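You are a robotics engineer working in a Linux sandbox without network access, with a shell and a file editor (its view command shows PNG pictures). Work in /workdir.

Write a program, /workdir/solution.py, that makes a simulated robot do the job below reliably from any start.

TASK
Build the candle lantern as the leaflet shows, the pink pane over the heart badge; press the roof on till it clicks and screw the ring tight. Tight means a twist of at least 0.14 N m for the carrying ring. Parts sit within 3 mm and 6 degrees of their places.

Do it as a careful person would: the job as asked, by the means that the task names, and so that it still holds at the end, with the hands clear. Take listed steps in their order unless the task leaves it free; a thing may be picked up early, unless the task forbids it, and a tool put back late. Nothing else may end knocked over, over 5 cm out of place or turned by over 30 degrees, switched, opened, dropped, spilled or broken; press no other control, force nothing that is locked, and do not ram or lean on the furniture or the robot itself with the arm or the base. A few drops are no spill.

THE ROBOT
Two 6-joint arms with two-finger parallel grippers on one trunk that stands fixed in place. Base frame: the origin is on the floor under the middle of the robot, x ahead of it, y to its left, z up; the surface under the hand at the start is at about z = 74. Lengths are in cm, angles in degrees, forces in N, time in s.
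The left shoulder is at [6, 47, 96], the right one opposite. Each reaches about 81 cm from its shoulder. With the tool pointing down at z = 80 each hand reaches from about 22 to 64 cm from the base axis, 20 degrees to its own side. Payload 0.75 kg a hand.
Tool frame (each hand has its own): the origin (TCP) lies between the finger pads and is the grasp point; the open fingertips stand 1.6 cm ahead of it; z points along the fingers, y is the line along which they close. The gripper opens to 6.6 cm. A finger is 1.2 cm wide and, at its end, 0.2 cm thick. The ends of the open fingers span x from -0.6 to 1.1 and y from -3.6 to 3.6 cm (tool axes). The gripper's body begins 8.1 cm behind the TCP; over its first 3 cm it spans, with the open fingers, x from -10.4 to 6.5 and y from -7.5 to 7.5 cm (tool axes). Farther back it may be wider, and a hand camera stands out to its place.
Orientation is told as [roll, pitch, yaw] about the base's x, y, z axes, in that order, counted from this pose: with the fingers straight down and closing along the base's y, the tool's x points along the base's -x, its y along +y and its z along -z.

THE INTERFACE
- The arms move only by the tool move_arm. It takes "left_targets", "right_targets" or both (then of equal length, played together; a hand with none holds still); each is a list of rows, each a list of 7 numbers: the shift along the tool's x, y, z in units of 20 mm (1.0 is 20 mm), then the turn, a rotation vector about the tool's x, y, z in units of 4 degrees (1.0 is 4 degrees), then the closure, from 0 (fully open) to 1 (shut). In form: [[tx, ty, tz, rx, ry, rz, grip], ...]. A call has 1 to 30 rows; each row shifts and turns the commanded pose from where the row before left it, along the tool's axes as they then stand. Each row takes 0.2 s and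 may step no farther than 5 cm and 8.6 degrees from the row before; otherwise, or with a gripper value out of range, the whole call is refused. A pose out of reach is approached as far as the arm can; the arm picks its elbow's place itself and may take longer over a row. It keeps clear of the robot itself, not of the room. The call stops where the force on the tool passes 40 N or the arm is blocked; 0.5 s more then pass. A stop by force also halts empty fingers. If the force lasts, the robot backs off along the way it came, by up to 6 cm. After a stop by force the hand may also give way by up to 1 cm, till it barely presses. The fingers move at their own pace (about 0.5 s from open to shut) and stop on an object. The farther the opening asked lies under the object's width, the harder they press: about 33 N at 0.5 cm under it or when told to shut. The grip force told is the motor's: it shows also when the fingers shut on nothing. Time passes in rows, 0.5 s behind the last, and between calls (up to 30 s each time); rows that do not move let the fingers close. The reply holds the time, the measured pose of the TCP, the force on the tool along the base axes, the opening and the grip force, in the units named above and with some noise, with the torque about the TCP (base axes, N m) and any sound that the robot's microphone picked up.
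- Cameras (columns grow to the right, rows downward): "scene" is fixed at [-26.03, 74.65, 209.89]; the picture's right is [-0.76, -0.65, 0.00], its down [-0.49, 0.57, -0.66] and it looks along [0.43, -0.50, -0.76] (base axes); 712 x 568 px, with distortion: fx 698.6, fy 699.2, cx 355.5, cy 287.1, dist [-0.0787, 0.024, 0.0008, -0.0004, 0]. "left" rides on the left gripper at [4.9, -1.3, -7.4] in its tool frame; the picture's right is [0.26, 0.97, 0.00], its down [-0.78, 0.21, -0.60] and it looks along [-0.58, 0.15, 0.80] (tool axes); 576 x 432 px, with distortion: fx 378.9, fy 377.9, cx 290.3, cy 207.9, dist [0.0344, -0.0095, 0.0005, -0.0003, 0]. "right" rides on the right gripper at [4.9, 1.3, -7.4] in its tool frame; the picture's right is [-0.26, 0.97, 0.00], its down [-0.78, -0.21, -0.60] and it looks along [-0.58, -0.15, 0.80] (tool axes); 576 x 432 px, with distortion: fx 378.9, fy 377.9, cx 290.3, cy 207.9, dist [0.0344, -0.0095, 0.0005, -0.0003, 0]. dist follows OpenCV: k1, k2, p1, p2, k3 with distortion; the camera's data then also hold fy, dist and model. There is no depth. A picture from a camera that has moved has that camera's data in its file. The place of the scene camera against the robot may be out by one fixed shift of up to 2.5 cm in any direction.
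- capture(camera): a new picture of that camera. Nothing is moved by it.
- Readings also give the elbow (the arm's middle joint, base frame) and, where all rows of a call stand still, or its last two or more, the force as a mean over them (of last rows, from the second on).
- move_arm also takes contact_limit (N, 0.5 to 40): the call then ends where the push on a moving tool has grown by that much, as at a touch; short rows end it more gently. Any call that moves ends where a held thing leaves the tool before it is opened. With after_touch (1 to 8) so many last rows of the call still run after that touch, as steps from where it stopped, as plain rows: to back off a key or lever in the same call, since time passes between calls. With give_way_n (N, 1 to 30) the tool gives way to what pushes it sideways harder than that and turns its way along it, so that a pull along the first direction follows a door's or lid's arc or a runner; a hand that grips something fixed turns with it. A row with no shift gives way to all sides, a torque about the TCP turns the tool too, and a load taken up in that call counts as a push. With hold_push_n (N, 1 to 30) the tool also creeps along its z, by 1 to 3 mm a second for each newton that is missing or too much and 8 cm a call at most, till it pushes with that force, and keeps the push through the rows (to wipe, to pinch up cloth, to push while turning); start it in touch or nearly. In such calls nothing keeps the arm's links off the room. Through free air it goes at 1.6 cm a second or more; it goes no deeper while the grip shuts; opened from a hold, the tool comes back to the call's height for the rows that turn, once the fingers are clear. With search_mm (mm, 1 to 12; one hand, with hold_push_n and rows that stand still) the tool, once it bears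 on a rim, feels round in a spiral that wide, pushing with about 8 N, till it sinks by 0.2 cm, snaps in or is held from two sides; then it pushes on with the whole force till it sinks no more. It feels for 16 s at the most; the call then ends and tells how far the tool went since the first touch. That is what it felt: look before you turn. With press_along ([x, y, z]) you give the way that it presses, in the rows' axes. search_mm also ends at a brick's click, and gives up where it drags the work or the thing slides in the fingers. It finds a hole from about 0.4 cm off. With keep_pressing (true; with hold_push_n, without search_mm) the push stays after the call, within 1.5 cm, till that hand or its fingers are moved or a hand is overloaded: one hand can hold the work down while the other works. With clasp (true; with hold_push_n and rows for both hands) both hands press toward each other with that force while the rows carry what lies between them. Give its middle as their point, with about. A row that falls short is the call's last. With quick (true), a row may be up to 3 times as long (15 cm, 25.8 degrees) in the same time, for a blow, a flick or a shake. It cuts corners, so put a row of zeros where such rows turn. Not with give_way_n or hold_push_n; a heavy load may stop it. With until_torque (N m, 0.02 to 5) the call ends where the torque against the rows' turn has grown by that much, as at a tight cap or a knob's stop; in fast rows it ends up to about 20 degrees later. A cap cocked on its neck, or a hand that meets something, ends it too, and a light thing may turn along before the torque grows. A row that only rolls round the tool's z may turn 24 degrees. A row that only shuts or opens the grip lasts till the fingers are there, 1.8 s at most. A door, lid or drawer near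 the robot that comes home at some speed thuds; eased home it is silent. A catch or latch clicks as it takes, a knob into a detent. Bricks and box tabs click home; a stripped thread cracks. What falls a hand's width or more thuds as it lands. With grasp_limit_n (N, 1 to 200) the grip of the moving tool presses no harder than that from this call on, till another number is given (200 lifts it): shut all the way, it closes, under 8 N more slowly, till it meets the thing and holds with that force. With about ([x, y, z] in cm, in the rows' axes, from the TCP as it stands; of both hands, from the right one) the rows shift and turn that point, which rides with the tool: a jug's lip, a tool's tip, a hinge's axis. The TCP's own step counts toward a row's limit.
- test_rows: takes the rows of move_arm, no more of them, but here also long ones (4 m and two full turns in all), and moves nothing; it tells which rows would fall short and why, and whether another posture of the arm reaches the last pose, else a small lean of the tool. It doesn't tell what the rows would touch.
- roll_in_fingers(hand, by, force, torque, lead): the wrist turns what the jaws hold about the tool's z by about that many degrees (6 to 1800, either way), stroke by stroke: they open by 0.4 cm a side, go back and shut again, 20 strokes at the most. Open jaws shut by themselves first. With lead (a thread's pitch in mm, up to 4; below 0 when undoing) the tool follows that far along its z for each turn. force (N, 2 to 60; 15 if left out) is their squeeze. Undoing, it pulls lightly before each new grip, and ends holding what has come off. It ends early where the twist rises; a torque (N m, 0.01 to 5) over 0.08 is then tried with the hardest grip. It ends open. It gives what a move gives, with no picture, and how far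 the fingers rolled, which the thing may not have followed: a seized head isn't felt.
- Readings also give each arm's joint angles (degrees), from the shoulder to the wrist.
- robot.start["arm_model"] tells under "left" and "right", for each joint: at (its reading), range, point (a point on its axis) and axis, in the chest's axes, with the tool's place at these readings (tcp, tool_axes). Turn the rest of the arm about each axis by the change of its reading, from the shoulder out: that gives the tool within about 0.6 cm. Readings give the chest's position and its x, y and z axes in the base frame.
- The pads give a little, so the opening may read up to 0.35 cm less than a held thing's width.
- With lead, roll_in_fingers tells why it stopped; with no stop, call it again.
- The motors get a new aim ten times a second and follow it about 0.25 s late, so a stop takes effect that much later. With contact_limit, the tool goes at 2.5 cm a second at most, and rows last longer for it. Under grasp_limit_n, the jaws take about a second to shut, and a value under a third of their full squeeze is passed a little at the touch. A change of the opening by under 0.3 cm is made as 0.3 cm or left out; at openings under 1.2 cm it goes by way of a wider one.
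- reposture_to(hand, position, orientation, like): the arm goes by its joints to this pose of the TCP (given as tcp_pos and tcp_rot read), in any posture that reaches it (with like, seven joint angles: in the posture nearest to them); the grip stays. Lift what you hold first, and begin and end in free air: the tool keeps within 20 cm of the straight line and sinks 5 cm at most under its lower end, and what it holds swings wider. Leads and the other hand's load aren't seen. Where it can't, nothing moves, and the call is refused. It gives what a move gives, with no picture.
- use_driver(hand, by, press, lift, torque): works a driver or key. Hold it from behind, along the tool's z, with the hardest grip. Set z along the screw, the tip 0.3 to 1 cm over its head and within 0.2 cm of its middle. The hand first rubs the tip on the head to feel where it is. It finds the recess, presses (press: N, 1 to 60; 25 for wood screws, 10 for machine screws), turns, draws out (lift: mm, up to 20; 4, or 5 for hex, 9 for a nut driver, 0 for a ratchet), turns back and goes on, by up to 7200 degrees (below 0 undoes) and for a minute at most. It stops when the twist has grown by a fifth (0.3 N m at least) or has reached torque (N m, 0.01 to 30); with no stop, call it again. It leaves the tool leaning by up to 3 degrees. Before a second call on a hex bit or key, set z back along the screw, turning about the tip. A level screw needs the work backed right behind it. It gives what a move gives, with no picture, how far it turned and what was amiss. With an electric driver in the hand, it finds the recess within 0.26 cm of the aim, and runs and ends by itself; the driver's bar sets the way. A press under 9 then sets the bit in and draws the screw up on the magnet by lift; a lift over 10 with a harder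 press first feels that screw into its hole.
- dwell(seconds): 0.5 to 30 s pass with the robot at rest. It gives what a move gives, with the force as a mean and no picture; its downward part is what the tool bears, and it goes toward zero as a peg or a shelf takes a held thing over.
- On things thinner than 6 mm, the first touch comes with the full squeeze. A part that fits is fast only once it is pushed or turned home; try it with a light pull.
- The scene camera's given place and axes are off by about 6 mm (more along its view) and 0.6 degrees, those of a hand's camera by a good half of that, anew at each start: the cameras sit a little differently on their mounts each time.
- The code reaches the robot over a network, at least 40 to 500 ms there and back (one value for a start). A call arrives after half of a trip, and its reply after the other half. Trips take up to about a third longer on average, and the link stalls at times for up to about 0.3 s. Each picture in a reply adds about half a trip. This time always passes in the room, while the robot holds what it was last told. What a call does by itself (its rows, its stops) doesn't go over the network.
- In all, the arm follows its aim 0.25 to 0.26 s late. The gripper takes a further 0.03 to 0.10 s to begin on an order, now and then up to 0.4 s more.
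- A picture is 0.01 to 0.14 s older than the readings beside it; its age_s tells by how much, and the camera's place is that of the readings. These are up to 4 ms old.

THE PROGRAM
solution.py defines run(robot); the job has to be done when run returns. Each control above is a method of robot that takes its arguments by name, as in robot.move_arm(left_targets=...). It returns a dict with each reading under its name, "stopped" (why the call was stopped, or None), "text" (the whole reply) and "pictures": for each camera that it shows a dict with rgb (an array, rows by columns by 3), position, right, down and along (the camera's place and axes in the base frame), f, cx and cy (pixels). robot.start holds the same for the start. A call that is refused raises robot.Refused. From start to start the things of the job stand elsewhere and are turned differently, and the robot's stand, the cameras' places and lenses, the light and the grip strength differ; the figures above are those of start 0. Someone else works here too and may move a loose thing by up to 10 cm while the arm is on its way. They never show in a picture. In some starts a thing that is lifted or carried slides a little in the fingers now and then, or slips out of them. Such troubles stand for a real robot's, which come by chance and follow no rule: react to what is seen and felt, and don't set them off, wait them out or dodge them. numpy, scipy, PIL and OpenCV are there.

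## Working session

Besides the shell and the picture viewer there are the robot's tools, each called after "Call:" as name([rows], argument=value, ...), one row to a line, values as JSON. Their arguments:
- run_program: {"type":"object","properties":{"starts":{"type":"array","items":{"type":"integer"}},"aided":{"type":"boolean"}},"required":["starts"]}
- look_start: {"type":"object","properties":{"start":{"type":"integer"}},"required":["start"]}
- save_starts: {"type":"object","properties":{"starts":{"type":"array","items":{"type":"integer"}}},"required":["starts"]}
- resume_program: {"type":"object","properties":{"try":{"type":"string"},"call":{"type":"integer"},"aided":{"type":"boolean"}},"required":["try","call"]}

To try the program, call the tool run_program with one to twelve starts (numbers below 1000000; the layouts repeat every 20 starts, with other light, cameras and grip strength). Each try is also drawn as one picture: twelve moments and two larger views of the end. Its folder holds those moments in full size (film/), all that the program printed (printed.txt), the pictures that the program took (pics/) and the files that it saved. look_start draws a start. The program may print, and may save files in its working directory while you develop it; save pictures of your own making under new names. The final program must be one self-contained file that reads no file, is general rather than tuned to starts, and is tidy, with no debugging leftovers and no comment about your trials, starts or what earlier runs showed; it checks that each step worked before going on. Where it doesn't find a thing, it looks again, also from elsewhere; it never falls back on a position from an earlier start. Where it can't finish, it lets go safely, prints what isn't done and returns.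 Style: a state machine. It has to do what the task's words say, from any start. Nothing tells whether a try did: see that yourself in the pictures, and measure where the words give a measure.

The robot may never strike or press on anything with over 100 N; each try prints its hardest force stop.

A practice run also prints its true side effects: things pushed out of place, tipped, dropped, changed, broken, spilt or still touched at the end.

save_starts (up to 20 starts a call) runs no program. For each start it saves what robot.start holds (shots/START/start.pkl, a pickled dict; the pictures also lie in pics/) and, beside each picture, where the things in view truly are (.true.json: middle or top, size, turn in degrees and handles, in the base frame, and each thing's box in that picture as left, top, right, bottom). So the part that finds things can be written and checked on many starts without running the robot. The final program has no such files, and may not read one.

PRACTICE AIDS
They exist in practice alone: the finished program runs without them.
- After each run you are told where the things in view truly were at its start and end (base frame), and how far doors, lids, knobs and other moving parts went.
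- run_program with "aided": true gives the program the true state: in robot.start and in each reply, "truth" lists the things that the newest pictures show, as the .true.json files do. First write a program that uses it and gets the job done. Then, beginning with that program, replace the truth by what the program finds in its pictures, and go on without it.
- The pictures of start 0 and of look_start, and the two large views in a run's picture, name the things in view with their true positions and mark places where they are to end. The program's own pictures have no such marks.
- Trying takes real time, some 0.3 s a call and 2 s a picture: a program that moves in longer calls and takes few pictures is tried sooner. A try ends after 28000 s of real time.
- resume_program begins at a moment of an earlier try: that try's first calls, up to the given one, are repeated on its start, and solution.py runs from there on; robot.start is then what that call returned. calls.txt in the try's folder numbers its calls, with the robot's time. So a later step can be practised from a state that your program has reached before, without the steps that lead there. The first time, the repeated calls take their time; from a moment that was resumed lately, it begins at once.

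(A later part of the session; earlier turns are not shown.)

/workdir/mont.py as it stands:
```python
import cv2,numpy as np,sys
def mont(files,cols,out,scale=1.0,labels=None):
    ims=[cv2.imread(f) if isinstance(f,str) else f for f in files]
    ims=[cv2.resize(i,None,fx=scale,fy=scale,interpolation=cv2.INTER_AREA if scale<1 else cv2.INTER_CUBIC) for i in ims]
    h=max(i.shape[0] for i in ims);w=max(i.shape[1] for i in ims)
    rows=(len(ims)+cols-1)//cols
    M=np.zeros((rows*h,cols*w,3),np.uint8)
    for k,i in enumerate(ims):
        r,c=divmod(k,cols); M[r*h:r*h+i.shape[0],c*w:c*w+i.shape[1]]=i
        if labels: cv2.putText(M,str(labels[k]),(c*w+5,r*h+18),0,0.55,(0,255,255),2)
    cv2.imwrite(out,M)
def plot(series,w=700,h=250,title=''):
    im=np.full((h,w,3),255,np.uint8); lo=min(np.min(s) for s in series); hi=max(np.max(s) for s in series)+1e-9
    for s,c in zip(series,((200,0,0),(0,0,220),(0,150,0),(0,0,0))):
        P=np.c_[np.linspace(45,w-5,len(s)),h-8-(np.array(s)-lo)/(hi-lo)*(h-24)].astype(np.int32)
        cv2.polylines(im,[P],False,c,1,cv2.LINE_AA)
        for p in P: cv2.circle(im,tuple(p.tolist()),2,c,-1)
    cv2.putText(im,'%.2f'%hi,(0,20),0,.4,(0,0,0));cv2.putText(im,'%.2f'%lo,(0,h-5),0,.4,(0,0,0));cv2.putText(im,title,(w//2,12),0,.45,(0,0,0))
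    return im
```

```bash
cd /workdir && cat src/g_eyes.py src/e_things.py
```

```text
def heading(direction):
    return float(np.degrees(np.arctan2(direction[1], direction[0])))


def bearing(arm, point):
    return heading(point - arm.shoulder)


class Eyes:
    """Takes the hand cameras where they see what is needed, and keeps the things' places up to date."""

    def __init__(self, rig):
        self.rig, self.things, self.frame = rig, rig.things, rig.things["frame"]
        self.calibration = Calibration(rig.arms, self.frame)
        self.table_edge, self.oriented = None, False

    def view(self, arm, point, yaw, lean, distance, of):
        """A picture of a point from about the given direction, or None where the arm finds no place for that."""
        rig, other, options, yaw = self.rig, self.rig.other(arm), [], yaw + self.rig.vary(8.0)
        for farther, turned, leaned, bank in itertools.product((0, 5, 11), (0, -20, 20, -40, 40), (0, -15, 15, 30),
                                                               (0, -20, 20)):
            joints = rig.aim(arm, point, distance + farther, hand_down(yaw + turned, lean + leaned, bank))
            if arm.ease(joints) > 5:
                options.append((2 * farther + abs(turned) / 2 + abs(leaned) + abs(bank), joints))
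        scenery = [(thing.shape, thing.place) for thing in others_than(of, self.things) if thing is not other.load]
        scenery.append((PALM_SHAPE + finger_shape(round(other.opening, 2)), other.tool))
        tries = 0
        for _, joints in sorted(options, key=lambda option: option[0]):
            if hidden(point[None], arm.camera_at(joints)[:3, 3], scenery)[0] or rig.clearance(arm, joints, limit=3) < 2.5:
                continue
            try:
                rig.travel(arm, joints)
                return rig.look(arm)
            except Setback as setback:
                debug("view failed", setback)  # DBG
                tries += 1
                if tries > 5:
                    break
        return None

    def sweep(self, arm):
        """Wide pictures of the table, one after the other."""
        side = np.sign(arm.shoulder[1])
        for x, y, distance, yaw, lean in ((42, 24, 50, 0, -5), (44, 2, 45, -30, 10), (34, 12, 44, -85, -8),
                                          (36, 33, 38, 10, -10), (48, 20, 36, -20, 10), (28, 20, 38, -50, -10)):
            point, orientation = np.array([x, y * side, TABLE]), hand_down(yaw * side, lean)
            try:
                self.rig.travel(arm, self.rig.aim(arm, point, distance, orientation, 22.0))
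            except Setback:
                continue
            yield self.rig.capture(arm)

    def survey(self):
        """Learns the cameras' mounts and the arms' errors, and where everything is."""
        rig, shots = self.rig, {}
        for arm in rig.arms:
            rig.park(arm)
        for arm in rig.arms:
            shots[arm] = list(itertools.islice(self.sweep(arm), 4))
            rig.park(arm)
            rig.fit_mount(arm, shots[arm])
        pictures = [rig.develop(arm, data) for arm in rig.arms for data in shots[arm]]
        self.anchor(pictures)
        self.place_all(pictures)
        close = self.circle_frame(rig.left) + self.circle_frame(rig.right)
        self.place_all(pictures + close)
        self.orient_frame(close)

    def place_all(self, pictures):
        for picture in pictures:
            picture.camera = picture.arm.camera_at(picture.joints)
        for thing in others_than(self.frame, self.things):
            thing.place = None
        self.things["next table"].place = find_table_corner(pictures)
        self.table_edge = self.things["next table"].place[0, 3]
        self.things["leaflet"].place = find_leaflet(pictures)
        for name in [*PANES, "pane board", *PANES, "roof board", "roof", "candle", "ring"]:
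            area = WORK_AREA
            panes = [self.things[pane].middle[:2] for pane in PANES if self.things[pane].place is not None]
            if name == "pane board" and panes:
                area = np.repeat(np.median(panes, axis=0), 2) + (-12, 12, -12, 12)
            fit = find(self.things[name], pictures, self.things, area, 0.75)
            self.things[name].place = fit.place if fit else None
        debug("all", [(n[:6], t.place) for n, t in self.things.items()], self.table_edge)  # DBG

    # -- The frame, which everything else is measured by

    def anchor(self, pictures):
        """Finds the frame afresh, in the place that most of the pictures agree on."""
        before, self.frame.place = self.frame.place, None
        fits = [(picture, find(self.frame, [picture], self.things, (18, 66, -30, 30))) for picture in pictures]
        fits = [(picture, fit) for picture, fit in fits if fit and fit.matched > 120]
        if not fits:
            self.frame.place = before
            raise Setback("the frame is not in sight")
        _, best = max(fits, key=lambda a: sum(fit.matched for _, fit in fits if gap(a[1].place, fit.place)[0] < 8)
                      + a[1].matched)
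        self.calibration.unpin(best.place)
        for picture, fit in sorted(fits, key=lambda pair: -pair[1].matched):
            if gap(best.place, fit.place)[0] < 8:
                self.calibration.absorb(picture, fit)
                debug("anchor", picture.arm.side, fit.matched, fit.support, self.calibration.surprise)  # DBG

    def sight_frame(self, picture, radius=0.0):
        """Feeds the frame's outline in a picture into the calibration; tells if it was where it is thought to be."""
        guess = self.frame.place
        if radius:
            guesses = [guess @ turn(Z, yaw) for yaw in range(-40, 41, 10)]
            guess = next(iter(hunt(picture, self.frame.shape + self.frame.outfit, guesses, radius)), (0, guess))[1]
        fit = refit(self.frame, [picture], self.things, guess, (14, 10, 6, 4, 2), (3, 3, 2, 5, 5, 20))
        taken = bool(fit) and fit.matched > 120 and self.calibration.absorb(picture, fit)
        debug("sight", picture.arm.side, fit and (fit.matched, fit.support), self.calibration.surprise, taken)  # DBG
        return taken

    def circle_frame(self, arm, angles=((0, 15), (70, 0), (-70, 0), (-150, -40))):
        """Pictures of the frame from several sides."""
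        pictures, side = [], np.sign(arm.shoulder[1])
        for yaw, lean in angles:
            point = apply(self.frame.place, 3 * Z)
            picture = self.view(arm, point, bearing(arm, point) + side * yaw, lean, 30, self.frame)
            if picture and self.sight_frame(picture, 2.5):
                pictures.append(picture)
        self.rig.park(arm)
        if not pictures:
            raise Setback("the frame is not where it was")
        return pictures

    def orient_frame(self, pictures):
        """Turns the frame's axes by the heart badge, looking at one side after the other till that is seen."""
        for quarter in range(5):
            angle = find_badge(self.frame, pictures, self.things)
            if angle is not None:
                self.calibration.turn_frame(angle)
                self.oriented = True
                return
            side = self.frame.place @ turn(Z, 90 * quarter)
            for arm in sorted(self.rig.arms, key=lambda arm: abs(wrap(bearing(arm, side[:3, 3]) - yaw_of(side) - 90))):
                picture = None if arm.load else self.view(arm, apply(side, (0, -5.5, 1)), yaw_of(side) + 90, 0, 26, self.frame)
                if picture:
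                    if not self.sight_frame(picture):
                        raise Setback("the frame is not where it was")
                    pictures.append(picture)
                    self.rig.park(arm)
                    break
        raise Setback("the heart badge is not in sight")

    def confirm_frame(self):
        """Makes sure of the frame's place with the free hands, and finds it again if it has been moved."""
        arms = [arm for arm in self.rig.arms if not arm.load]
        for arm in arms:
            self.rig.set_fingers(arm, FULL_OPENING)
        self.calibration.unpin(self.frame.place, 0.7)
        try:
            pictures = [picture for arm in arms for picture in self.circle_frame(arm, ((0, 15), (70, 0), (-70, 0)))]
        except Setback:
            self.oriented, pictures = False, []
            for arm in arms:
                pictures += [self.rig.develop(arm, data) for data in itertools.islice(self.sweep(arm), 1, 3)]
                self.rig.park(arm)
            self.anchor(pictures)
            pictures = [picture for arm in arms for picture in self.circle_frame(arm, ((0, 15), (70, 0), (-70, 0)))]
        if not self.oriented:
            self.orient_frame(pictures)

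    # -- The parts

    def inspect(self, arm, thing):
        """Refines a thing's place from close by, or forgets it if the thing is not there."""
        point, distance = thing.middle, 12 + 2.4 * float(thing.body.half.max())
        pictures = [self.view(arm, point, bearing(arm, point) + yaw, lean, distance + 3, thing)
                    for yaw, lean in ((-35, 0), (40, 15))]
        pictures = [picture for picture in pictures if picture]
        fit = find(thing, pictures, self.things, np.repeat(point[:2], 2) + (-6, 6, -6, 6)) if pictures else None
        fit = fit and refit(thing, pictures, self.things, fit.place, (5, 4, 3, 3))
        debug("inspect", thing.name, len(pictures), fit and (fit.support, fit.matched, fit.place))  # DBG
        thing.place = fit.place if fit else None
        return bool(fit)

    def locate(self, arm, thing):
        """Finds a thing exactly: where it was last seen, or else anywhere on the table."""
        if thing.place is not None and self.inspect(arm, thing):
            return
        for looker in [each for each in (arm, self.rig.other(arm)) if not each.load]:
            pictures = []
            for data in self.sweep(looker):
                pictures.append(self.rig.develop(looker, data))
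                fit = find(thing, pictures, self.things, leniency=0.75)
                if fit:
                    thing.place = fit.place
                    if looker is not arm:
                        self.rig.park(looker)
                    if self.inspect(arm, thing):
                        return
            self.rig.park(looker)
        raise Setback(f"the {thing.name} is not to be found")

    def gauge(self, thing, base, pictures, slack):
        """The nudge from where a thing is thought to be to where it is seen against a base thing, or None."""
        expected, base_slack = thing.place, np.array([0.25, 0.25, 0.15, 0.4, 0.4, 1.0])
        axes, lever = np.kron(np.eye(2), expected[:3, :3]), np.eye(6)
        lever[:3, 3:] = np.cross(expected[:3, 3] - base.place[:3, 3], np.eye(3))
        information = axes @ np.diag(in_radians(np.array(slack, float)) ** -2) @ axes.T
        pull, anchored, seen = np.zeros(6), 0, 0
        for picture in pictures:
            own = picture.arm.load is thing
            anchor = refit(base, [picture], self.things, base.place, (10, 6, 4, 3, 2), base_slack)
            if anchor is None and not own:
                debug("gauge no base")  # DBG
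                snap("nobase", picture, [(base, base.place), (thing, expected)])  # DBG
                continue
            anchored += not own
            anchor = anchor or Fit(base.place, 0.0, 0, np.zeros((6, 6)))
            to_view = anchor.place @ inv(base.place)
            fit = refit(thing, [picture], self.things, to_view @ expected, (12, 8, 5, 3, 2), slack)
            debug("gauge", picture.arm.side, anchor.matched, anchor.support, offset(base.place, anchor.place) * [10, 10, 10, 57, 57, 57], fit and (fit.matched, fit.support, offset(expected, inv(to_view) @ fit.place) * [10, 10, 10, 57, 57, 57]))  # DBG
            snap("gauge", picture, [(base, anchor.place), (thing, fit.place if fit else to_view @ expected)])  # DBG
            if fit:
                doubt = lever @ np.linalg.inv(anchor.information / 4 + np.diag(in_radians(base_slack) ** -2)) @ lever.T
                weight = fit.information / 4 @ np.linalg.inv(np.eye(6) + doubt @ fit.information / 4)
                information, seen = information + weight, seen + 1
                pull += weight @ offset(expected, inv(to_view) @ fit.place)
        if not anchored:
            raise Setback(f"the {base.name} is not where it was")
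        if seen: debug("gauged", np.linalg.solve(information, pull) * [10, 10, 10, 57, 57, 57], np.sqrt(np.diag(np.linalg.inv(information))) * [10, 10, 10, 57, 57, 57])  # DBG
        return np.linalg.solve(information, pull) if seen else None

    def two_views(self, arm, point, turns, distance, base, lean=25):
        """Pictures of a point on a base thing, from directions that are turned away from the robot's stand."""
        side = np.sign(arm.shoulder[1])
        views = [self.view(arm, point, bearing(arm, point) - side * turned, lean, distance, base) for turned in turns]
        return [picture for picture in views if picture]

    def sits(self, part, base):
        """Whether a part that was let go is seen at its place; if it is seen a little off, that place is kept."""
        point = apply(part.place, (0, 0, 2 * part.body.half[2] - 2.0))
        for arm in [arm for arm in self.rig.arms[::-1 if part.name in PANES else 1] if not arm.load]:
            self.rig.set_fingers(arm, FULL_OPENING)
            pictures = self.two_views(arm, point, (20, -35), 26, base, 10 if part.name == "candle" else 25)
            step = self.gauge(part, base, pictures, (0.5, 0.5, 0.8, 4.0, 4.0, 4.0)) if pictures else None
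            miss = step is not None and gap(part.place @ shift(*part.body.middle),
                                            nudge(part.place, step) @ shift(*part.body.middle))
            debug("sits", part.name, arm.side, miss)  # DBG
            if miss and miss[0] < 0.3 and miss[1] < 5.0:
                return True
            self.rig.park(arm)
        return False

    def find_wick(self, arm, candle):
        """Turns the axes of a lying candle so that z points to its wick and y is level."""
        pictures = []
        for turned in (0, 35, -35):
            for sign in (1, -1):
                axis = sign * candle.place[:3, 2]
                picture = self.view(arm, candle.middle + 3.1 * axis, heading(-axis) + turned, 15, 18, candle)
                pictures += [picture] if picture else []
                fit = refit(candle, pictures[-1:], self.things, candle.place) if picture else None
                if picture and not fit:
                    raise Setback("the candle is no longer where it was")
                contrast = wick_contrast(fit.place, picture) if fit else 0.0
                debug("wick", sign, contrast)  # DBG
                if fit: snap("wick", picture, [(candle, fit.place)])  # DBG
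                if abs(contrast) > 0.07:
                    axis = np.sign(contrast) * candle.place[:3, 2]
                    candle.place = frame_from(axis, np.cross(Z, axis), candle.middle - axis * CANDLE_HEIGHT / 2)
                    return
        raise Setback("the candle's wick is not in sight")


# ----------------------------------------------------------------------------------------------
# The things of the job. Each has its origin in the middle of its foot
# ----------------------------------------------------------------------------------------------
TABLE, BOARD = 74.0, 1.2
POST_IN, POST_OUT, POST_TOP, FLOOR_TOP, GROOVE = 3.318, 4.494, 11.8, 1.8, 4.05
PANE_HALF, PANE_HEIGHT = 3.65, 10.0
CANDLE_RADIUS, CANDLE_HEIGHT = 1.9, 5.75
KNOB_TOP, STUD_TOP = 5.5, 6.3
LOOP_MIDDLE, LOOP_OUTER = 2.85, 1.9
CORNERS = [(1, 1), (-1, 1), (-1, -1), (1, -1)]
PANES = ["pink pane", "yellow pane", "blue pane", "green pane"]  # anticlockwise from the heart badge
WORK_AREA = (16.0, 70.0, -56.0, 50.0)


class Thing:
    """A thing's looks and bulk, the ways it may rest, and where it is as far as that is known."""

    def __init__(self, name, shape, hulls, stances=(), slack=(2, 2, 1, 4, 4, 20), support=0.5, symmetry=1):
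        self.name, self.shape, self.body = name, shape, Body(hulls)
        self.from_above = shape  # what of it can be relied on in a last look before it is taken
        self.twins = [turn(Z, 360 * k / symmetry) for k in range(symmetry)]
        self.stances, self.slack, self.support = stances, np.array(slack, float), support
        self.holder, self.outfit = None, []  # what it is fitted to, and the pieces of what is fitted to it
        self.place = None

    @property
    def place(self):
        if self.holder is None:
            return self.own_place
        return None if self.holder.place is None else self.holder.place @ self.own_place

    @place.setter
    def place(self, place):
        self.own_place = place if self.holder is None else inv(self.holder.place) @ place

    def fit_to(self, holder, place):
        self.holder, self.place = holder, place
        holder.outfit = holder.outfit + [piece.moved(self.own_place, piece.paint if self.name == "roof" else None)
                                         for piece in self.shape]

    @property
    def middle(self):
        return apply(self.place, self.body.middle)


def stances(heights, yaws, tilt=0.0):
    return [upright(0, 0, TABLE + height, yaw) @ turn(X, tilt) for height in heights for yaw in yaws]


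def make_frame():
    posts = [box((x * POST_IN, x * POST_OUT), (y * POST_IN, y * POST_OUT), (FLOOR_TOP, POST_TOP)) for x, y in CORNERS]
    shape = [Piece(rounded_box(5, 5, 0.34, [(0.33, 0), (0, 0.33), (0, 1.51), (0.33, 1.84)]), "black"),
             Piece(lathe([(2.24, FLOOR_TOP), (2.24, 2.52), (2.16, 2.6)]), "brass")]
    hulls = [box((-5, 5), (-5, 5), (0, FLOOR_TOP)), lathe([(2.3, FLOOR_TOP), (2.3, 2.6)], 8)]
    return Thing("frame", shape + [Piece(post, "black") for post in posts], hulls + posts,
                 stances([0], range(0, 90, 15)))


def make_roof():
    skirt = box((-4.8, 4.8), (-4.8, 4.8), (0, 0.75))
    slopes = np.concatenate([box((-5.3, 5.3), (-5.3, 5.3), (0.75, 0.95)), box((-1.45, 1.45), (-1.45, 1.45), (3.2,))])
    knob, stud = [(1.5, 3.2), (1.5, 5.1), (1.12, KNOB_TOP)], [(0.25, KNOB_TOP), (0.25, STUD_TOP)]
    shape = [Piece(slopes, "black"), Piece(skirt, "black"), Piece(lathe(knob), "black"), Piece(lathe(stud, 12), "pale")]
    return Thing("roof", shape, [skirt, slopes, lathe(knob, 12), lathe(stud, 6)],
                 stances([0.8], range(0, 90, 15)), (2, 2, 1.5, 10, 10, 20), 0.6, 4)


def make_ring():
    collar = [(0.97, 0), (1.02, 0.05), (1.02, 1.05), (0.65, 1.35)]
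    shape = [Piece(corners, "brass") for corners in [lathe(collar)] + torus(1.6, 0.3, LOOP_MIDDLE)]
    return Thing("ring", shape, [lathe(collar, 12)] + torus(1.6, 0.3, LOOP_MIDDLE, 10),
                 stances([1.7], range(0, 360, 20), 102) + stances([BOARD], range(0, 180, 30)),
                 (1.5, 1.5, 1.5, 20, 20, 20), 0.42, 2)


def make_candle():
    radius, height = CANDLE_RADIUS, CANDLE_HEIGHT
    profile = [(radius - 0.13, 0), (radius, 0.13), (radius, height - 0.13), (radius - 0.13, height)]
    return Thing("candle", [Piece(lathe(profile), "cream")], [lathe(profile[1:3], 12), lathe(profile[::3], 12)],
                 stances([0.6], [0]) + stances([radius + 0.4], range(0, 180, 15), 90), (2, 2, 2, 15, 15, 5),
                 0.55, 24)


def make_pane(name):
    slab = box((-PANE_HALF, PANE_HALF), (-0.15, 0.15), (0, PANE_HEIGHT))
    pane = Thing(name, [Piece(slab, name.split()[0])], [slab], stances([1.3], range(0, 180, 15)), symmetry=2)
    pane.from_above = [Piece(slab * (1, 1, 0.002) + (0, 0, 0.998 * PANE_HEIGHT), name.split()[0])]
    return pane


def make_board(name, half_x, half_y, fittings):
    top = rounded_box(half_x, half_y, 0.8, [(0, 0), (0, BOARD)])
    return Thing(name, [Piece(top, "wood")] + [Piece(corners, None) for corners in fittings], [top] + fittings,
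                 stances([0], range(0, 180, 10)), (3, 3, 0.1, 0.3, 0.3, 20), 0.4)


def make_things():
    holders = [box((-4.4, 4.4), (y - 0.8, y + 0.8), (BOARD, 3.0)) for y in (-7.5, -2.5, 2.5, 7.5)]
    pegs = [lathe([(0.3, BOARD), (0.3, 2.1)], 6) + (3.4 * side, -6.2 * side, 0) for side in (1, -1)]
    tent = np.concatenate([box((-21.5, 21.5), (-0.5, 19.3), (0,)), box((-21.5, 21.5), (14.4, 15.4), (27,))])
    things = [make_frame(), make_roof(), make_ring(), make_candle(), *map(make_pane, PANES),
              make_board("pane board", 7.0, 10.4, holders), make_board("roof board", 8.4, 11.2, pegs),
              Thing("leaflet", [Piece(tent, None)], [tent]),
              Thing("next table", [], [box((0, 70), (-40, -7), (0, 20))])]
    return {thing.name: thing for thing in things}


# ----------------------------------------------------------------------------------------------
# Finding the things in pictures
# ----------------------------------------------------------------------------------------------
LEAFLET_PRINTS = {"pink": [(-1.1, 18.3), (7.0, 4.9)], "yellow": [(9.8, 18.5), (10.0, 5.0)], "blue": [(16.7, 19.5)],
                  "green": [(-17.7, 7.7)], "black": [(14.0, 6.0), (18.2, 6.0)]}


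def find_leaflet(pictures):
    """The leaflet's place, from the coloured drawings on its sloping face."""
    best = np.array([60.0, 0.0, -90.0])
    for span, count in (((16, 28, 30), (21, 36, 21)), ((2, 2, 4), (9, 9, 9))):
        axes = [np.linspace(-half, half, number) for half, number in zip(span, count)]
        trials = best + np.stack(np.meshgrid(*axes), -1).reshape(-1, 3)
        cos, sin, score = np.cos(np.radians(trials[:, 2])), np.sin(np.radians(trials[:, 2])), 0.0
        for paint, spots in LEAFLET_PRINTS.items():
            for x, z in np.reshape(np.array(spots)[:, None] + [(0, 0), (0.6, 0.8), (-0.6, -0.8)], (-1, 2)):
                y = 0.5625 * z
                score += np.sqrt(evidence(pictures, paint, np.column_stack([
                    trials[:, 0] + cos * x - sin * y, trials[:, 1] + sin * x + cos * y, 0 * cos + TABLE + z])))
        best = trials[np.argmax(score)]
    return upright(best[0], best[1], TABLE, best[2]) if score.max() > 6.0 else None


def find_table_corner(pictures):
    """The near right corner of the table's top."""
    xs, ys = np.arange(50.0, 10.0, -0.25), np.arange(24.0, -66.0, -1.0)
    points = np.stack(np.meshgrid(xs, ys, [TABLE], indexing="ij"), -1)[:, :, 0]
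    pale = evidence(pictures, "pale", points)
    top = (pale + evidence(pictures, "wood", points))[:, ys > -24].mean(1)
    near = np.argmax(np.cumsum(top - 0.35))
    return shift(xs[near], ys[np.argmax(np.cumsum(np.percentile(pale[:near], 70, axis=0) - 0.35))], TABLE)


def others_than(thing, things):
    """The known things apart from one, and from what is fitted to it."""
    return [other for other in things.values() if other.place is not None and thing not in (other, other.holder)]


def scenery_for(thing, things):
    return [(other.shape, other.place) for other in others_than(thing, things)]


def crowded(thing, place, things):
    """Whether the thing at a place would stand in the frame or reach well into anything else."""
    for other in others_than(thing, things):
        if other.name == "frame" and norm((apply(place, thing.body.middle) - other.middle)[:2]) < 5.0:
            return True
        if separation((thing.body, place), (other.body, other.place), 0.0) < -1.0:
            return True
        if "board" in thing.name and "board" in other.name and gap(place, other.place)[0] < 12.0:
            return True
    return False


def refit(thing, pictures, things, guess, reaches=(10, 6, 4, 3, 2), slack=None, shape=None, leniency=1.0):
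    """The thing's fit near a guessed place, or None if the pictures do not bear it out."""
    fit = fit_shape(pictures, shape or thing.shape + thing.outfit, guess,
                    np.array(thing.slack if slack is None else slack, float), reaches, scenery=scenery_for(thing, things))
    return fit if fit.support > thing.support * leniency and fit.matched > 30 else None


def find(thing, pictures, things, area=WORK_AREA, leniency=1.0):
    """The best fit of a thing anywhere in an area, or None."""
    shape, paint, scenery, fits = thing.shape + thing.outfit, thing.shape[0].paint, scenery_for(thing, things), []
    ways = [stance @ turn(Z, yaw) for stance in thing.stances for yaw in range(0, 360 if thing.outfit else 1, 90)]
    bulk = max((piece for piece in shape if piece.paint), key=lambda piece: piece.radius)
    core = thing.body.middle if thing.name == "ring" else bulk.middle
    height = np.median([apply(stance, core)[2] for stance in thing.stances])
    size = 2 * float(np.median(thing.body.half))
    for seed in seeds(pictures, paint, height, size, area, 5):
        around = seed + 0.3 * size * np.array([(0, 0, 0), X, -X, Y, -Y])
        rated = [(evidence([picture], paint, around).mean() / norm(picture.eye - seed), picture)
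                 for picture in pictures if picture.shows(picture.project(around)).all()]
        views = [picture for _, picture in sorted(rated, key=lambda pair: -pair[0])[:4]]
        guesses = [shift(*(seed - apply(stance, core))[:2]) @ stance for stance in ways]
        for picture in views[:2]:
            for score, guess in hunt(picture, shape, guesses, 1.0 + 0.3 * size)[:2]:
                if score > 0.12:
                    fit = fit_shape(views, shape, guess, thing.slack, (10, 6, 4, 3), scenery=scenery)
                    if (fit.support > thing.support * leniency and fit.matched > 30
                            and not crowded(thing, fit.place, things)):
                        fits.append(fit)
        if fits and max(fit.support for fit in fits) > 0.8:
            break
    return max(fits, key=lambda fit: fit.support * fit.matched ** 0.2, default=None)


def find_badge(frame, pictures, things):
    """By how many degrees the frame's axes have to be turned for the heart badge to be on their -y side."""
    scenery, scores = scenery_for(frame, things) + [(frame.shape, frame.place)], []
    for quarter in range(4):
        side = frame.place @ turn(Z, 90 * quarter)
        spot, beside = (apply(side, box(xs, (-5.2,), (0.7, 1.1))) for xs in ((-0.3, 0, 0.3), (-2.2, 2.2)))
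        score = 0.0
        for picture in pictures:
            if unit(picture.eye - spot[0]) @ side[:3, 1] < -0.1 and not hidden(spot, picture.eye, scenery).any():
                score += max(evidence([picture], paint, spot).mean() - evidence([picture], paint, beside).max()
                             for paint in ("pink", "red"))
                if things[PANES[0]].holder:
                    score += evidence([picture], "pink", apply(side, box((-2, 2), (-GROOVE,), (3, 9)))).min()
        scores.append(score)
    best, second = np.sort(scores)[:-3:-1]
    return 90.0 * np.argmax(scores) if best > 0.25 + 2 * max(second, 0.0) else None


def wick_contrast(place, picture):
    """How plainly a picture shows a wick on the top of a candle at a place; negative if that is on its foot."""
    patch = np.stack(np.meshgrid(*[np.linspace(-0.8, 0.8, 25)] * 2, [0.0]), -1)[:, :, 0]
    for sign, end in ((1, place @ shift(z=CANDLE_HEIGHT)), (-1, place)):
        pixels = picture.project(apply(end, patch))
        if sign * unit(picture.eye - end[:3, 3]) @ end[:3, 2] > 0.25 and picture.shows(pixels).all():
            bright = cv2.GaussianBlur(picture.colours(pixels).mean(-1), (0, 0), 0.7)
            return sign * float(np.abs(bright / cv2.medianBlur(bright, 5) - 1).max())
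    return 0.0
```

```bash
cd /workdir && cat src/b_vision.py dev_main.py && cat off.py lg.sh sub.py
```

```text
# ----------------------------------------------------------------------------------------------
# Shapes: unions of convex pieces, each with a paint
# ----------------------------------------------------------------------------------------------
def box(xs, ys, zs):
    return np.array([(x, y, z) for x in xs for y in ys for z in zs], float)


def rounded_box(half_x, half_y, radius, levels):
    """A slab with round corners; levels are (inset, height) pairs."""
    arc = np.radians([0.0, 30.0, 60.0, 90.0])
    return np.array([(sx * (half_x - radius + (radius - inset) * np.cos(a)),
                      sy * (half_y - radius + (radius - inset) * np.sin(a)), z)
                     for inset, z in levels for sx in (1, -1) for sy in (1, -1) for a in arc])


def lathe(profile, sides=36):
    """A body of revolution about z; the profile holds (radius, height) pairs."""
    angles = np.arange(sides) * 2 * np.pi / sides
    return np.array([(r * np.cos(a), r * np.sin(a), z) for r, z in profile for a in angles])


def torus(major, minor, height, pieces=20):
    """The convex pieces of a loop that stands in the x-z plane."""
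    tube = np.arange(12) * np.pi / 6
    cuts = [[((major + minor * np.cos(t)) * np.cos(a), minor * np.sin(t),
              height + (major + minor * np.cos(t)) * np.sin(a)) for t in tube]
            for a in np.arange(pieces + 1) * 2 * np.pi / pieces]
    return [np.array(a + b) for a, b in zip(cuts, cuts[1:])]


class Piece:
    def __init__(self, corners, paint):
        self.corners, self.paint = np.asarray(corners, float), paint
        self.planes = np.unique(ConvexHull(self.corners).equations.round(4) + 0.0, axis=0)
        self.middle = self.corners.mean(0)
        self.radius = np.linalg.norm(self.corners - self.middle, axis=1).max()

    def moved(self, t, paint):
        return Piece(apply(t, self.corners), paint)

    def entry(self, eye, rays):
        """How far along each unit ray from the eye the piece begins; infinite where it is missed."""
        out = np.full(len(rays), np.inf)
        to_middle = self.middle - eye
        near = (rays @ to_middle) ** 2 > to_middle @ to_middle - self.radius ** 2
        if near.any():
            slope = rays[near] @ self.planes[:, :3].T
            slope[slope == 0] = 1e-12
            cross = -(self.planes[:, :3] @ eye + self.planes[:, 3]) / slope
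            enter = np.where(slope < 0, cross, 0.0).max(1)
            leave = np.where(slope > 0, cross, np.inf).min(1)
            out[near] = np.where(enter < leave, enter, np.inf)
        return out

    def distance(self, points):
        """A lower bound of the points' distance from the piece; negative inside it."""
        return (points @ self.planes[:, :3].T + self.planes[:, 3]).max(-1)


def outline(shape, eye, spacing):
    """Points on the visible outline of a shape, their outward directions and their paints.

    The eye is given in the shape's axes and the spacing is an angle. Pieces without a paint only hide others.
    """
    points, outward, paints = [], [], []
    for piece in shape:
        if piece.paint is None:
            continue
        view = frame_from(piece.middle - eye, (0.31, 0.83, 0.47), eye)
        seen = apply(inv(view), piece.corners)
        if seen[:, 2].min() < 0.1:
            continue
        flat = seen[:, :2] / seen[:, 2:]
        order = cv2.convexHull((1e4 * flat).astype(np.float32), returnPoints=False).ravel()
        after = np.roll(order, -1)
        reach = np.concatenate([[0.0], np.cumsum(np.linalg.norm(flat[after] - flat[order], axis=1))])
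        at = np.arange(spacing / 2, reach[-1], spacing)
        edge = np.searchsorted(reach, at, side="right") - 1
        start, end = piece.corners[order[edge]], piece.corners[after[edge]]
        share = (at - reach[edge]) / (reach[edge + 1] - reach[edge])
        normal = unit(np.cross(end - start, start - eye))
        points.append(start + share[:, None] * (end - start))
        outward.append(normal * np.sign(np.sum(normal * (start - piece.middle), axis=1))[:, None])
        paints += [piece.paint] * len(at)
    if not paints:
        return np.zeros((0, 3)), np.zeros((0, 3)), np.array([], str)
    points, outward, paints = np.concatenate(points), np.concatenate(outward), np.array(paints)
    depth = np.linalg.norm(points - eye, axis=1)
    keep = np.ones(len(points), bool)
    for aside in (0.001, 0.008):
        rays = unit(unit(points - eye) + aside * outward)
        for piece in shape:
            entry = piece.entry(eye, rays)
            keep &= ~((entry < depth + 0.1) | (np.isfinite(entry) & (paints == piece.paint)))
    return points[keep], outward[keep], paints[keep]


# ----------------------------------------------------------------------------------------------
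# Pictures and colours (colours are relative to the grey of the table)
# ----------------------------------------------------------------------------------------------
def ramp(value, zero, one):
    return np.clip((value - zero) / (one - zero), 0.0, 1.0)


def likeness(paint, rgb):
    """How much each colour looks like a paint, from 0 to 1."""
    r, g, b = rgb[..., 0], rgb[..., 1], rgb[..., 2]
    top = np.maximum(np.maximum(r, g), b) + 0.03
    spread = (top - 0.03 - np.minimum(np.minimum(r, g), b)) / top
    if paint == "black":
        return ramp(top, 0.72, 0.5) * ramp(spread * top, 0.14, 0.07)
    if paint == "brass":
        return ramp((g - b) / top, 0.27, 0.42) * ramp((r - g) / top, -0.02, 0.05) * ramp(top, 0.14, 0.24)
    if paint == "yellow":
        return ramp((g - b) / top, 0.3, 0.45) * ramp((r - g) / top, 0.32, 0.24) * ramp((r - g) / top, -0.25, -0.1)
    if paint == "pink":
        return ramp((r - g) / top, 0.2, 0.35) * ramp((b - g) / top, -0.02, 0.08) * ramp(top, 0.2, 0.3)
    if paint == "green":
        return ramp((g - np.maximum(r, b)) / top, 0.08, 0.22) * ramp(top, 0.18, 0.28)
    if paint == "blue":
        return ramp((b - r) / top, 0.25, 0.45) * ramp((b - g) / top, 0.05, 0.2) * ramp(top, 0.2, 0.3)
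    if paint == "red":
        return ramp((r - g) / top, 0.35, 0.5) * ramp((b - g) / top, -0.08, 0.0) * ramp(top, 0.25, 0.4)
    if paint == "wood":
        return ramp((r - g) / top, 0.1, 0.2) * ramp((g - b) / top, 0.03, 0.09) * ramp((g - b) / top, 0.42, 0.32)
    if paint == "cream":
        return (ramp((g - b) / top, 0.04, 0.085) * ramp((g - b) / top, 0.32, 0.24)
                * ramp(np.abs(r - g - 0.03 * top) / top, 0.12, 0.07) * ramp(top, 0.35, 0.5))
    return ramp(spread, 0.13, 0.07) * ramp(top, 0.52, 0.68)


def table_grey(rgb):
    """The commonest pale colour of a picture."""
    pixels = cv2.blur(rgb, (5, 5))[::5, ::5].reshape(-1, 3) + 1.0
    tint = np.log(pixels[:, [0, 2]] / pixels[:, [1]])
    pale = (pixels.mean(1) > 90) & (np.abs(tint).max(1) < 0.25)
    if pale.sum() < 50:
        return np.full(3, 160.0)
    chosen, centre = pale, np.median(tint[pale], axis=0)
    for _ in range(5):
        away = np.abs(tint - centre).max(1)
        chosen = pale & (away <= max(0.03, np.percentile(away[pale], 10)))
        centre = tint[chosen].mean(0)
    return np.median(pixels[chosen], axis=0)


class Picture:
    """A camera picture with its lens, the camera's pose and a mask of what the hand hides."""

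    def __init__(self, data, camera, grey):
        self.raw, self.camera, self.grey = data["rgb"], camera, np.asarray(grey, np.float32)
        self.focal = np.array([data["f"], data.get("fy", data["f"])], float)
        self.centre = np.array([data["cx"], data["cy"]], float)
        self.dist = np.array(data.get("dist", np.zeros(5)), float)
        self.blind = np.ones(self.raw.shape[:2], np.uint8)
        self.blind[3:-3, 3:-3] = 0
        self.maps = {}

    @property
    def eye(self):
        return self.camera[:3, 3]

    def project(self, points):
        """Pixels of points; those far out of view come out far outside the picture."""
        seen = apply(inv(self.camera), points)
        depth = np.maximum(seen[..., 2], 1e-3)
        x, y = seen[..., 0] / depth, seen[..., 1] / depth
        k1, k2, p1, p2, k3 = self.dist
        r2 = np.minimum(x * x + y * y, 1.5)
        gain = 1 + r2 * (k1 + r2 * (k2 + r2 * k3))
        bent = np.stack([x * gain + 2 * p1 * x * y + p2 * (r2 + 2 * x * x),
                         y * gain + 2 * p2 * x * y + p1 * (r2 + 2 * y * y)], -1)
        bent[seen[..., 2] < 1e-3] = 50.0
        return np.clip(bent, -50.0, 50.0) * self.focal + self.centre

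    def rays(self, pixels):
        lens = np.array([[self.focal[0], 0, self.centre[0]], [0, self.focal[1], self.centre[1]], [0, 0, 1]])
        flat = cv2.undistortPoints(np.array(pixels, float).reshape(-1, 1, 2), lens, self.dist).reshape(-1, 2)
        return unit(np.column_stack([flat, np.ones(len(flat))])) @ self.camera[:3, :3].T

    def at_height(self, pixels, z):
        rays = self.rays(pixels)
        return self.eye + rays * ((z - self.eye[2]) / np.minimum(rays[:, 2], -1e-3))[:, None]

    def colours(self, pixels):
        """Interpolated colours at a two-dimensional array of pixels."""
        pixels = pixels.astype(np.float32)
        return cv2.remap(self.raw.astype(np.float32), pixels[..., 0], pixels[..., 1], cv2.INTER_LINEAR,
                         borderMode=cv2.BORDER_REPLICATE) / self.grey

    def paint_map(self, paint):
        if paint not in self.maps:
            painted = likeness(paint, cv2.GaussianBlur(self.raw.astype(np.float32), (0, 0), 1.0) / self.grey)
            self.maps[paint] = cv2.GaussianBlur(painted.astype(np.float32), (0, 0), 1.5)
        return self.maps[paint]

    def look_up(self, image, pixels):
        """The nearest values of an image; pixels outside it get those of its border."""
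        index = np.rint(pixels).astype(int)
        return image[np.clip(index[..., 1], 0, image.shape[0] - 1), np.clip(index[..., 0], 0, image.shape[1] - 1)]

    def shows(self, pixels):
        return self.look_up(self.blind, pixels) == 0

    def cover(self, shape, place):
        """The mask of a shape at a place."""
        mask = np.zeros(self.blind.shape, np.uint8)
        for piece in shape:
            corners = apply(place, piece.corners)
            if len(corners) <= 24:
                shares = np.linspace(0.0, 0.5, 7)[:, None, None, None]
                corners = (corners[:, None] * shares + corners[None] * (1 - shares)).reshape(-1, 3)
            seen = apply(inv(self.camera), corners)
            corners = corners[np.hypot(seen[:, 0], seen[:, 1]) < 2.5 * seen[:, 2]]
            if len(corners) > 2:
                cv2.fillConvexPoly(mask, cv2.convexHull(np.rint(self.project(corners)).astype(np.int32)), 1)
        return mask

    def hide(self, shape, place, margin):
        disc = cv2.getStructuringElement(cv2.MORPH_ELLIPSE, (2 * margin + 1, 2 * margin + 1))
        self.blind |= cv2.dilate(self.cover(shape, place), disc)


# ----------------------------------------------------------------------------------------------
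# Fitting a shape's outline to the edges in pictures
# ----------------------------------------------------------------------------------------------
def hidden(points, eye, scenery):
    """Which points lie behind something of the scenery, a list of (shape, place) pairs."""
    out = np.zeros(len(points), bool)
    for shape, place in scenery:
        local, at = apply(inv(place), points), apply(inv(place), eye)
        rays, depth = unit(local - at), np.linalg.norm(local - at, axis=1)
        for piece in shape:
            out |= piece.entry(at, rays) < depth - 0.05
    return out


def match_edges(picture, shape, place, reach, scenery=()):
    """For each outline point in view: the point, the edge's normal, the edge's pixel, and if one was found."""
    eye = apply(inv(place), picture.eye)
    points, outward, paints = outline(shape, eye, (4.0 if reach > 5 else 2.5) / picture.focal[0])
    pixels = picture.project(apply(place, points))
    normals = unit(picture.project(apply(place, points + 0.01 * outward)) - pixels)
    keep = picture.shows(pixels) & picture.shows(pixels + 3 * normals)
    keep[keep] = ~hidden(apply(place, points[keep]), picture.eye, scenery)
    points, paints, pixels, normals = points[keep], paints[keep], pixels[keep], normals[keep]
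    if not len(points):
        return points, normals, pixels, np.zeros(0, bool)
    steps = np.arange(-reach - 5.0, reach + 5.25, 0.5)
    lines = pixels[:, None] + normals[:, None] * steps[:, None]
    along = normals[:, None, ::-1] * (1.0, -1.0)
    colours = sum(picture.colours(lines + side * along) for side in (-1.0, 0.0, 1.0)) / 3
    inside = np.zeros(colours.shape[:2])
    for paint in set(paints):
        inside[paints == paint] = likeness(paint, colours[paints == paint])
    total = np.cumsum(inside, axis=1)
    index = np.arange(10, len(steps) - 10)
    score = (total[:, index - 1] - total[:, index - 6] - total[:, index + 5] + total[:, index]) / 5
    score *= picture.shows(lines[:, index])
    best = np.argmax(score * np.exp(-0.5 * (steps[index] / (1.5 * reach)) ** 2), axis=1)
    rows = np.arange(len(points))
    found = score[rows, best] > 0.3
    best = index[best]
    contrast = unit(colours[rows, best + 5] - colours[rows, best - 5])
    level = np.einsum("nkc,nc->nk", colours, contrast)
    near = best[:, None] + np.arange(-5, 6)
    slope = sum(level[rows[:, None], near + k] - level[rows[:, None], near - k] for k in (1, 2))
    peak = 1 + np.argmax(slope[:, 1:-1], axis=1)
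    before, top, after = (slope[rows, peak + k] for k in (-1, 0, 1))
    fine = np.clip(0.5 * (after - before) / np.maximum(2 * top - before - after, 1e-6), -1.0, 1.0)
    return points, normals, pixels + normals * (steps[near[rows, peak]] + 0.5 * fine)[:, None], found


class Fit:
    """A pose, how well the outline there is backed by edges, and the information that they give about it."""

    def __init__(self, place, support, matched, information):
        self.place, self.support, self.matched, self.information = place, support, matched, information


def fit_shape(pictures, shape, guess, slack, reaches=(10, 6, 4, 3, 2), prior=None, scenery=()):
    """Moves a shape from a guessed pose onto its edges.

    The slack gives how far the pose may stray from the prior (by default the guess) in the shape's own axes:
    three shifts and three turns.
    """
    place, prior = guess, guess if prior is None else prior
    axes = np.kron(np.eye(2), prior[:3, :3])
    spring = axes @ np.diag(1.0 / in_radians(slack) ** 2) @ axes.T
    information, misses, expected = np.zeros((6, 6)), np.zeros(0), 0
    for reach in reaches:
        matches = [(picture, *match_edges(picture, shape, place, reach, scenery)) for picture in pictures]
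        expected = sum(len(found) for *_, found in matches)
        for scale in (reach / 2, reach / 4, reach / 5):
            slopes, misses = [], []
            for picture, points, normals, edges, found in matches:
                world, normal = apply(place, points[found]), normals[found]
                pixels = picture.project(world)
                pull = np.stack([np.sum((picture.project(world + 1e-3 * axis) - pixels) * normal, axis=1)
                                 for axis in np.eye(3)], 1) * 1e3
                slopes.append(np.column_stack([pull, np.cross(world - place[:3, 3], pull)]))
                misses.append(np.sum((edges[found] - pixels) * normal, axis=1))
            slopes, misses = np.concatenate(slopes), np.concatenate(misses)
            weighted = slopes.T / (1 + (misses / scale) ** 2) / (1.0 + scale) ** 2
            information = weighted @ slopes
            place = nudge(place, np.linalg.solve(information + spring,
                                                 weighted @ misses + spring @ offset(place, prior)))
    matched = int(np.sum(np.abs(misses) < reaches[-1] / 2))
    return Fit(place, matched / max(expected, 1), matched, information)


def evidence(pictures, paint, points):
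    """How much of a paint the pictures that show them have at some points, on average."""
    total, count = 0.0, 0.3
    for picture in pictures:
        pixels = picture.project(points)
        shown = picture.shows(pixels)
        total, count = total + picture.look_up(picture.paint_map(paint), pixels) * shown, count + shown
    return total / count


def seeds(pictures, paint, height, size, area, count):
    """The places at a height, within an area (x0, x1, y0, y1), round which most of a paint is seen."""
    grid = np.stack(np.meshgrid(np.arange(area[0], area[1], 0.4), np.arange(area[2], area[3], 0.4), [height]), -1)
    painted = evidence(pictures, paint, grid[:, :, 0]).astype(np.float32)
    amount = cv2.GaussianBlur(painted, (0, 0), size / 3 / 0.4, borderType=cv2.BORDER_CONSTANT)
    peaks = np.argwhere((amount == cv2.dilate(amount, np.ones((7, 7)))) & (amount > 0.05))
    return [grid[row, column, 0] for row, column in sorted(peaks, key=lambda p: -amount[p[0], p[1]])[:count]]


def hunt(picture, shape, guesses, radius):
    """Slides each guessed pose over the table by up to a radius; returns (score, pose) pairs, best first."""
    results = []
    for guess in guesses:
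        points, outward, paints = outline(shape, apply(inv(guess), picture.eye), 6.0 / picture.focal[0])
        if len(points) < 8:
            continue
        pixels = picture.project(apply(guess, points))
        normals = 2.5 * unit(picture.project(apply(guess, points + 0.01 * outward)) - pixels)
        span = radius * picture.focal[0] / norm(guess[:3, 3] - picture.eye)
        steps = np.linspace(-span, span, 2 * int(min(span / 2.5, 12)) + 1)
        slides = np.stack(np.meshgrid(steps, steps), -1).reshape(-1, 1, 2)
        score = np.zeros(len(slides))
        for paint in set(paints):
            at, normal, painted = pixels[paints == paint] + slides, normals[paints == paint], picture.paint_map(paint)
            step = picture.look_up(painted, at - normal) - picture.look_up(painted, at + normal)
            score += np.sum(np.maximum(step, 0.0) * picture.shows(at), axis=1)
        middle = apply(guess, points.mean(0))
        moved = picture.at_height(picture.project(middle) + slides[np.argmax(score), 0], middle[2])[0]
        results.append((score.max() / len(points), pose(None, moved - middle) @ guess))
    return sorted(results, key=lambda result: -result[0])



import pickle, os, time, traceback
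np.set_printoptions(precision=2, suppress=True, linewidth=200)
LOG = []
class Counted:
    def __init__(self, robot):
        self._r, self.calls, self.t, self.truth = robot, 0, 0.0, {}
        self.start, self.Refused = robot.start, robot.Refused
    def __getattr__(self, name):
        f = getattr(self._r, name)
        def call(**k):
            self.calls += 1
            r = f(**k)
            self.t = r.get('time_s', self.t)
            if name != 'capture': LOG.append((self.calls, name, k, {q: v for q, v in r.items() if q != 'pictures'}))
            for t in r.get('truth', []): self.truth[t['name']] = t
            if r.get('stopped') or any('sound' in q or 'heard' in q or 'reach' in q for q in r): debug('REPLY', name, r.get('stopped'), {q: v for q, v in r.items() if 'sound' in q or 'heard' in q or 'reach' in q})
            if name == 'capture' and KEEP: pickle.dump(r['pictures'], open('cap_%03d.pkl' % self.calls, 'wb'))
            return r
        return call
def fmt(v):
    if isinstance(v, np.ndarray) and v.shape == (4, 4): return '<%.2f %.2f %.2f y%.1f t%.1f>' % (*v[:3, 3], yaw_of(v), tilt_of(v))
    if isinstance(v, np.ndarray): return '[' + ' '.join('%.1f' % x if abs(x) > 1e-9 else '0' for x in v.ravel()) + ']'
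    if isinstance(v, (float, np.floating)): return '%.2f' % v
    if isinstance(v, (tuple, list)): return '(' + ' '.join(map(fmt, v)) + ')'
    return str(v)
def debug(*a):
    with open('dbg.txt', 'a') as f: f.write('%d %.0fs ' % (ROBOT.calls, ROBOT.t) + ' '.join(map(fmt, a)) + '\n')
def snap(tag, p, items):
    s = 1.5
    im = cv2.resize(p.raw[..., ::-1], None, fx=s, fy=s, interpolation=cv2.INTER_CUBIC); im = np.clip((im / 255.) ** .75 * 265, 0, 255).astype(np.uint8)
    for th, T in items:
        P, O, _ = outline(th.shape, apply(inv(T), p.eye), 5 / 380)
        for u in p.project(apply(T, P)):
            if np.abs(u).max() < 3000: cv2.circle(im, tuple(np.round(((u + .5) * s - .5) * 16).astype(int).tolist()), 9, (0, 0, 255) if p.shows(u) else (255, 100, 0), -1, cv2.LINE_AA, 4)
    k = 0
    while os.path.exists('s%03d%s_%s.jpg' % (ROBOT.calls, 'abcdefghij'[k], tag)): k += 1
    name = 's%03d%s_%s' % (ROBOT.calls, 'abcdefghij'[k], tag)
    cv2.imwrite(name + '.jpg', im[::-1, ::-1], [1, 88])
    pickle.dump(({q: v for q, v in p.__dict__.items() if q not in ('arm', 'maps')}, [(t.name, T) for t, T in items], {n: t.place for n, t in JOB.things.items()}), open(name + '.pkl', 'wb'))
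def plain(o):
    def enc(v):
        if isinstance(v, Thing): return ('T', v.name)
        if isinstance(v, Grasp): return ('G', v.__dict__)
        return v
    ok = lambda v: isinstance(v, (np.ndarray, float, int, str, Thing, Grasp, np.floating)) or v is None or (isinstance(v, list) and all(isinstance(x, (np.ndarray, str, float)) for x in v))
    return {k: enc(v) for k, v in o.__dict__.items() if ok(v)}
def parts(job): return dict(job=job, rig=job.rig, left=job.left, right=job.right, eyes=job.eyes, cal=job.eyes.calibration, hands=job.hands)
def checkpoint(job, state):
    if state.__name__ == 'pick_step': return
    debug('== STATE', state.__name__)
    S = {k: plain(o) for k, o in parts(job).items()}
    S['things'] = {n: (t.place, t.holder and t.holder.name) for n, t in job.things.items()}; S['state'] = state.__name__; S['calls'] = ROBOT.calls
    S['start'] = {k: v for k, v in ROBOT.start.items()}
    if ROBOT.calls: pickle.dump(S, open('state_%d.pkl' % ROBOT.calls, 'wb'))
def restore(job, S):
    for k, o in parts(job).items():
        for a, v in S[k].items():
            if isinstance(v, tuple) and v[0] == 'T': v = job.things[v[1]]
            elif isinstance(v, tuple) and v[0] == 'G': g = Grasp(None, 0, 0); g.__dict__.update(v[1]); v = g
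            setattr(o, a, v)
    for n, (p, f) in S['things'].items():
        job.things[n].place = p
        if isinstance(f, str): job.things[n].fit_to(job.things[f], p)
def resume(job, state):
    global JOB; JOB = job
    if not RESUME: return state
    restore(job, SAVED)
    return getattr(job, RESUME_STATE or SAVED['state'])
run_job = run
def run(robot):
    global ROBOT, SAVED
    ROBOT = Counted(robot)
    if RESUME:
        SAVED = pickle.load(open(RESUME, 'rb')); ROBOT.start = SAVED['start']; ROBOT.calls = SAVED['calls']
    try: run_job(ROBOT)
    except Exception:
        debug(traceback.format_exc()); print(traceback.format_exc()[-200:])
    pickle.dump(LOG, open('log.pkl', 'wb'))
    print('calls', ROBOT.calls, 't %.0f' % ROBOT.t)
import glob,pickle,time,re,ast,sys
from mont import mont
for f in sorted(glob.glob('/workdir/src/[a-z]_*.py')): exec(compile(open(f).read(),f,'exec'))
exec(open('/workdir/dev_main.py').read().split('run_job')[0])
def debug(*a): pass
NM={'lantern frame':'frame','lantern roof':'roof','carrying ring':'ring','cream lantern candle':'candle','lantern leaflet':'leaflet'}
def layouts():
    out={}
    for l in open('/workdir/t1.txt'):
        if l.startswith('---'): cur=out[int(l.split()[1])]={}
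        else:
            m=re.match(r'\s*([a-z ]+) (\[.*?\]) (\[.*?\]) (\S+) (\S+) (\[.*?\])',l)
            if m: cur[NM.get(m[1],m[1])]=[ast.literal_eval(m[k]) for k in range(2,7)]
    return out
def job_for(s):
    class R: start=pickle.load(open(f'/workdir/shots/{s}/start.pkl','rb'))
    job=Job(R)
    for a in job.rig.arms: a.joints=job.rig.rest(a,0.)
    for n,(c,size,yaw,tilt,ft) in layouts()[s].items():
        if n in job.things:
            t=job.things[n]; T=turn(Z,yaw)@turn(X,tilt); t.place=shift(*(c-apply(T,t.body.middle)))@T
            if n=='leaflet': t.place=upright(*c[:2],74,yaw)@shift(y=-9.65)
    return job
def load_snap(f):
    d,items,places=pickle.load(open(f,'rb')); p=Picture.__new__(Picture); p.__dict__.update(d); p.maps={}
    th=make_things()
    for n,T in places.items(): th[n].place=T
    return p,th,dict(items)
def load_state(f):
    S=pickle.load(open(f,'rb'))
    class R: start=S['start']
    job=Job(R); restore(job,S); return job
def load_pic(f):
    import json
    d=json.load(open(f[:-4]+'.json')); d['rgb']=cv2.imread(f)[...,::-1].copy(); return d
import dv
draw,crop=dv.draw,dv.crop
#!/bin/bash
# lg.sh run [from-call] [to-call]
grep -v "^ \|^Trace\|^$" runs/$1/dbg.txt | awk -v a=${2:-0} -v b=${3:-99999} '($1+0>=a && $1+0<=b) || $1 ~ /^</' | cut -c1-${W:-170}
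def sub(f,a,b,c=1):
    import glob
    f=glob.glob('/workdir/src/%s_*.py'%f)[0]
    s=open(f).read(); assert a in s,(f,a); open(f,'w').write(s.replace(a,b,c))
def cut(f,a,b,new):
    "replace from a up to (not including) b"
    import glob
    f=glob.glob('/workdir/src/%s_*.py'%f)[0]
    s=open(f).read(); i=s.index(a); j=s.index(b,i+1) if b else len(s); open(f,'w').write(s[:i]+new+s[j:])
```

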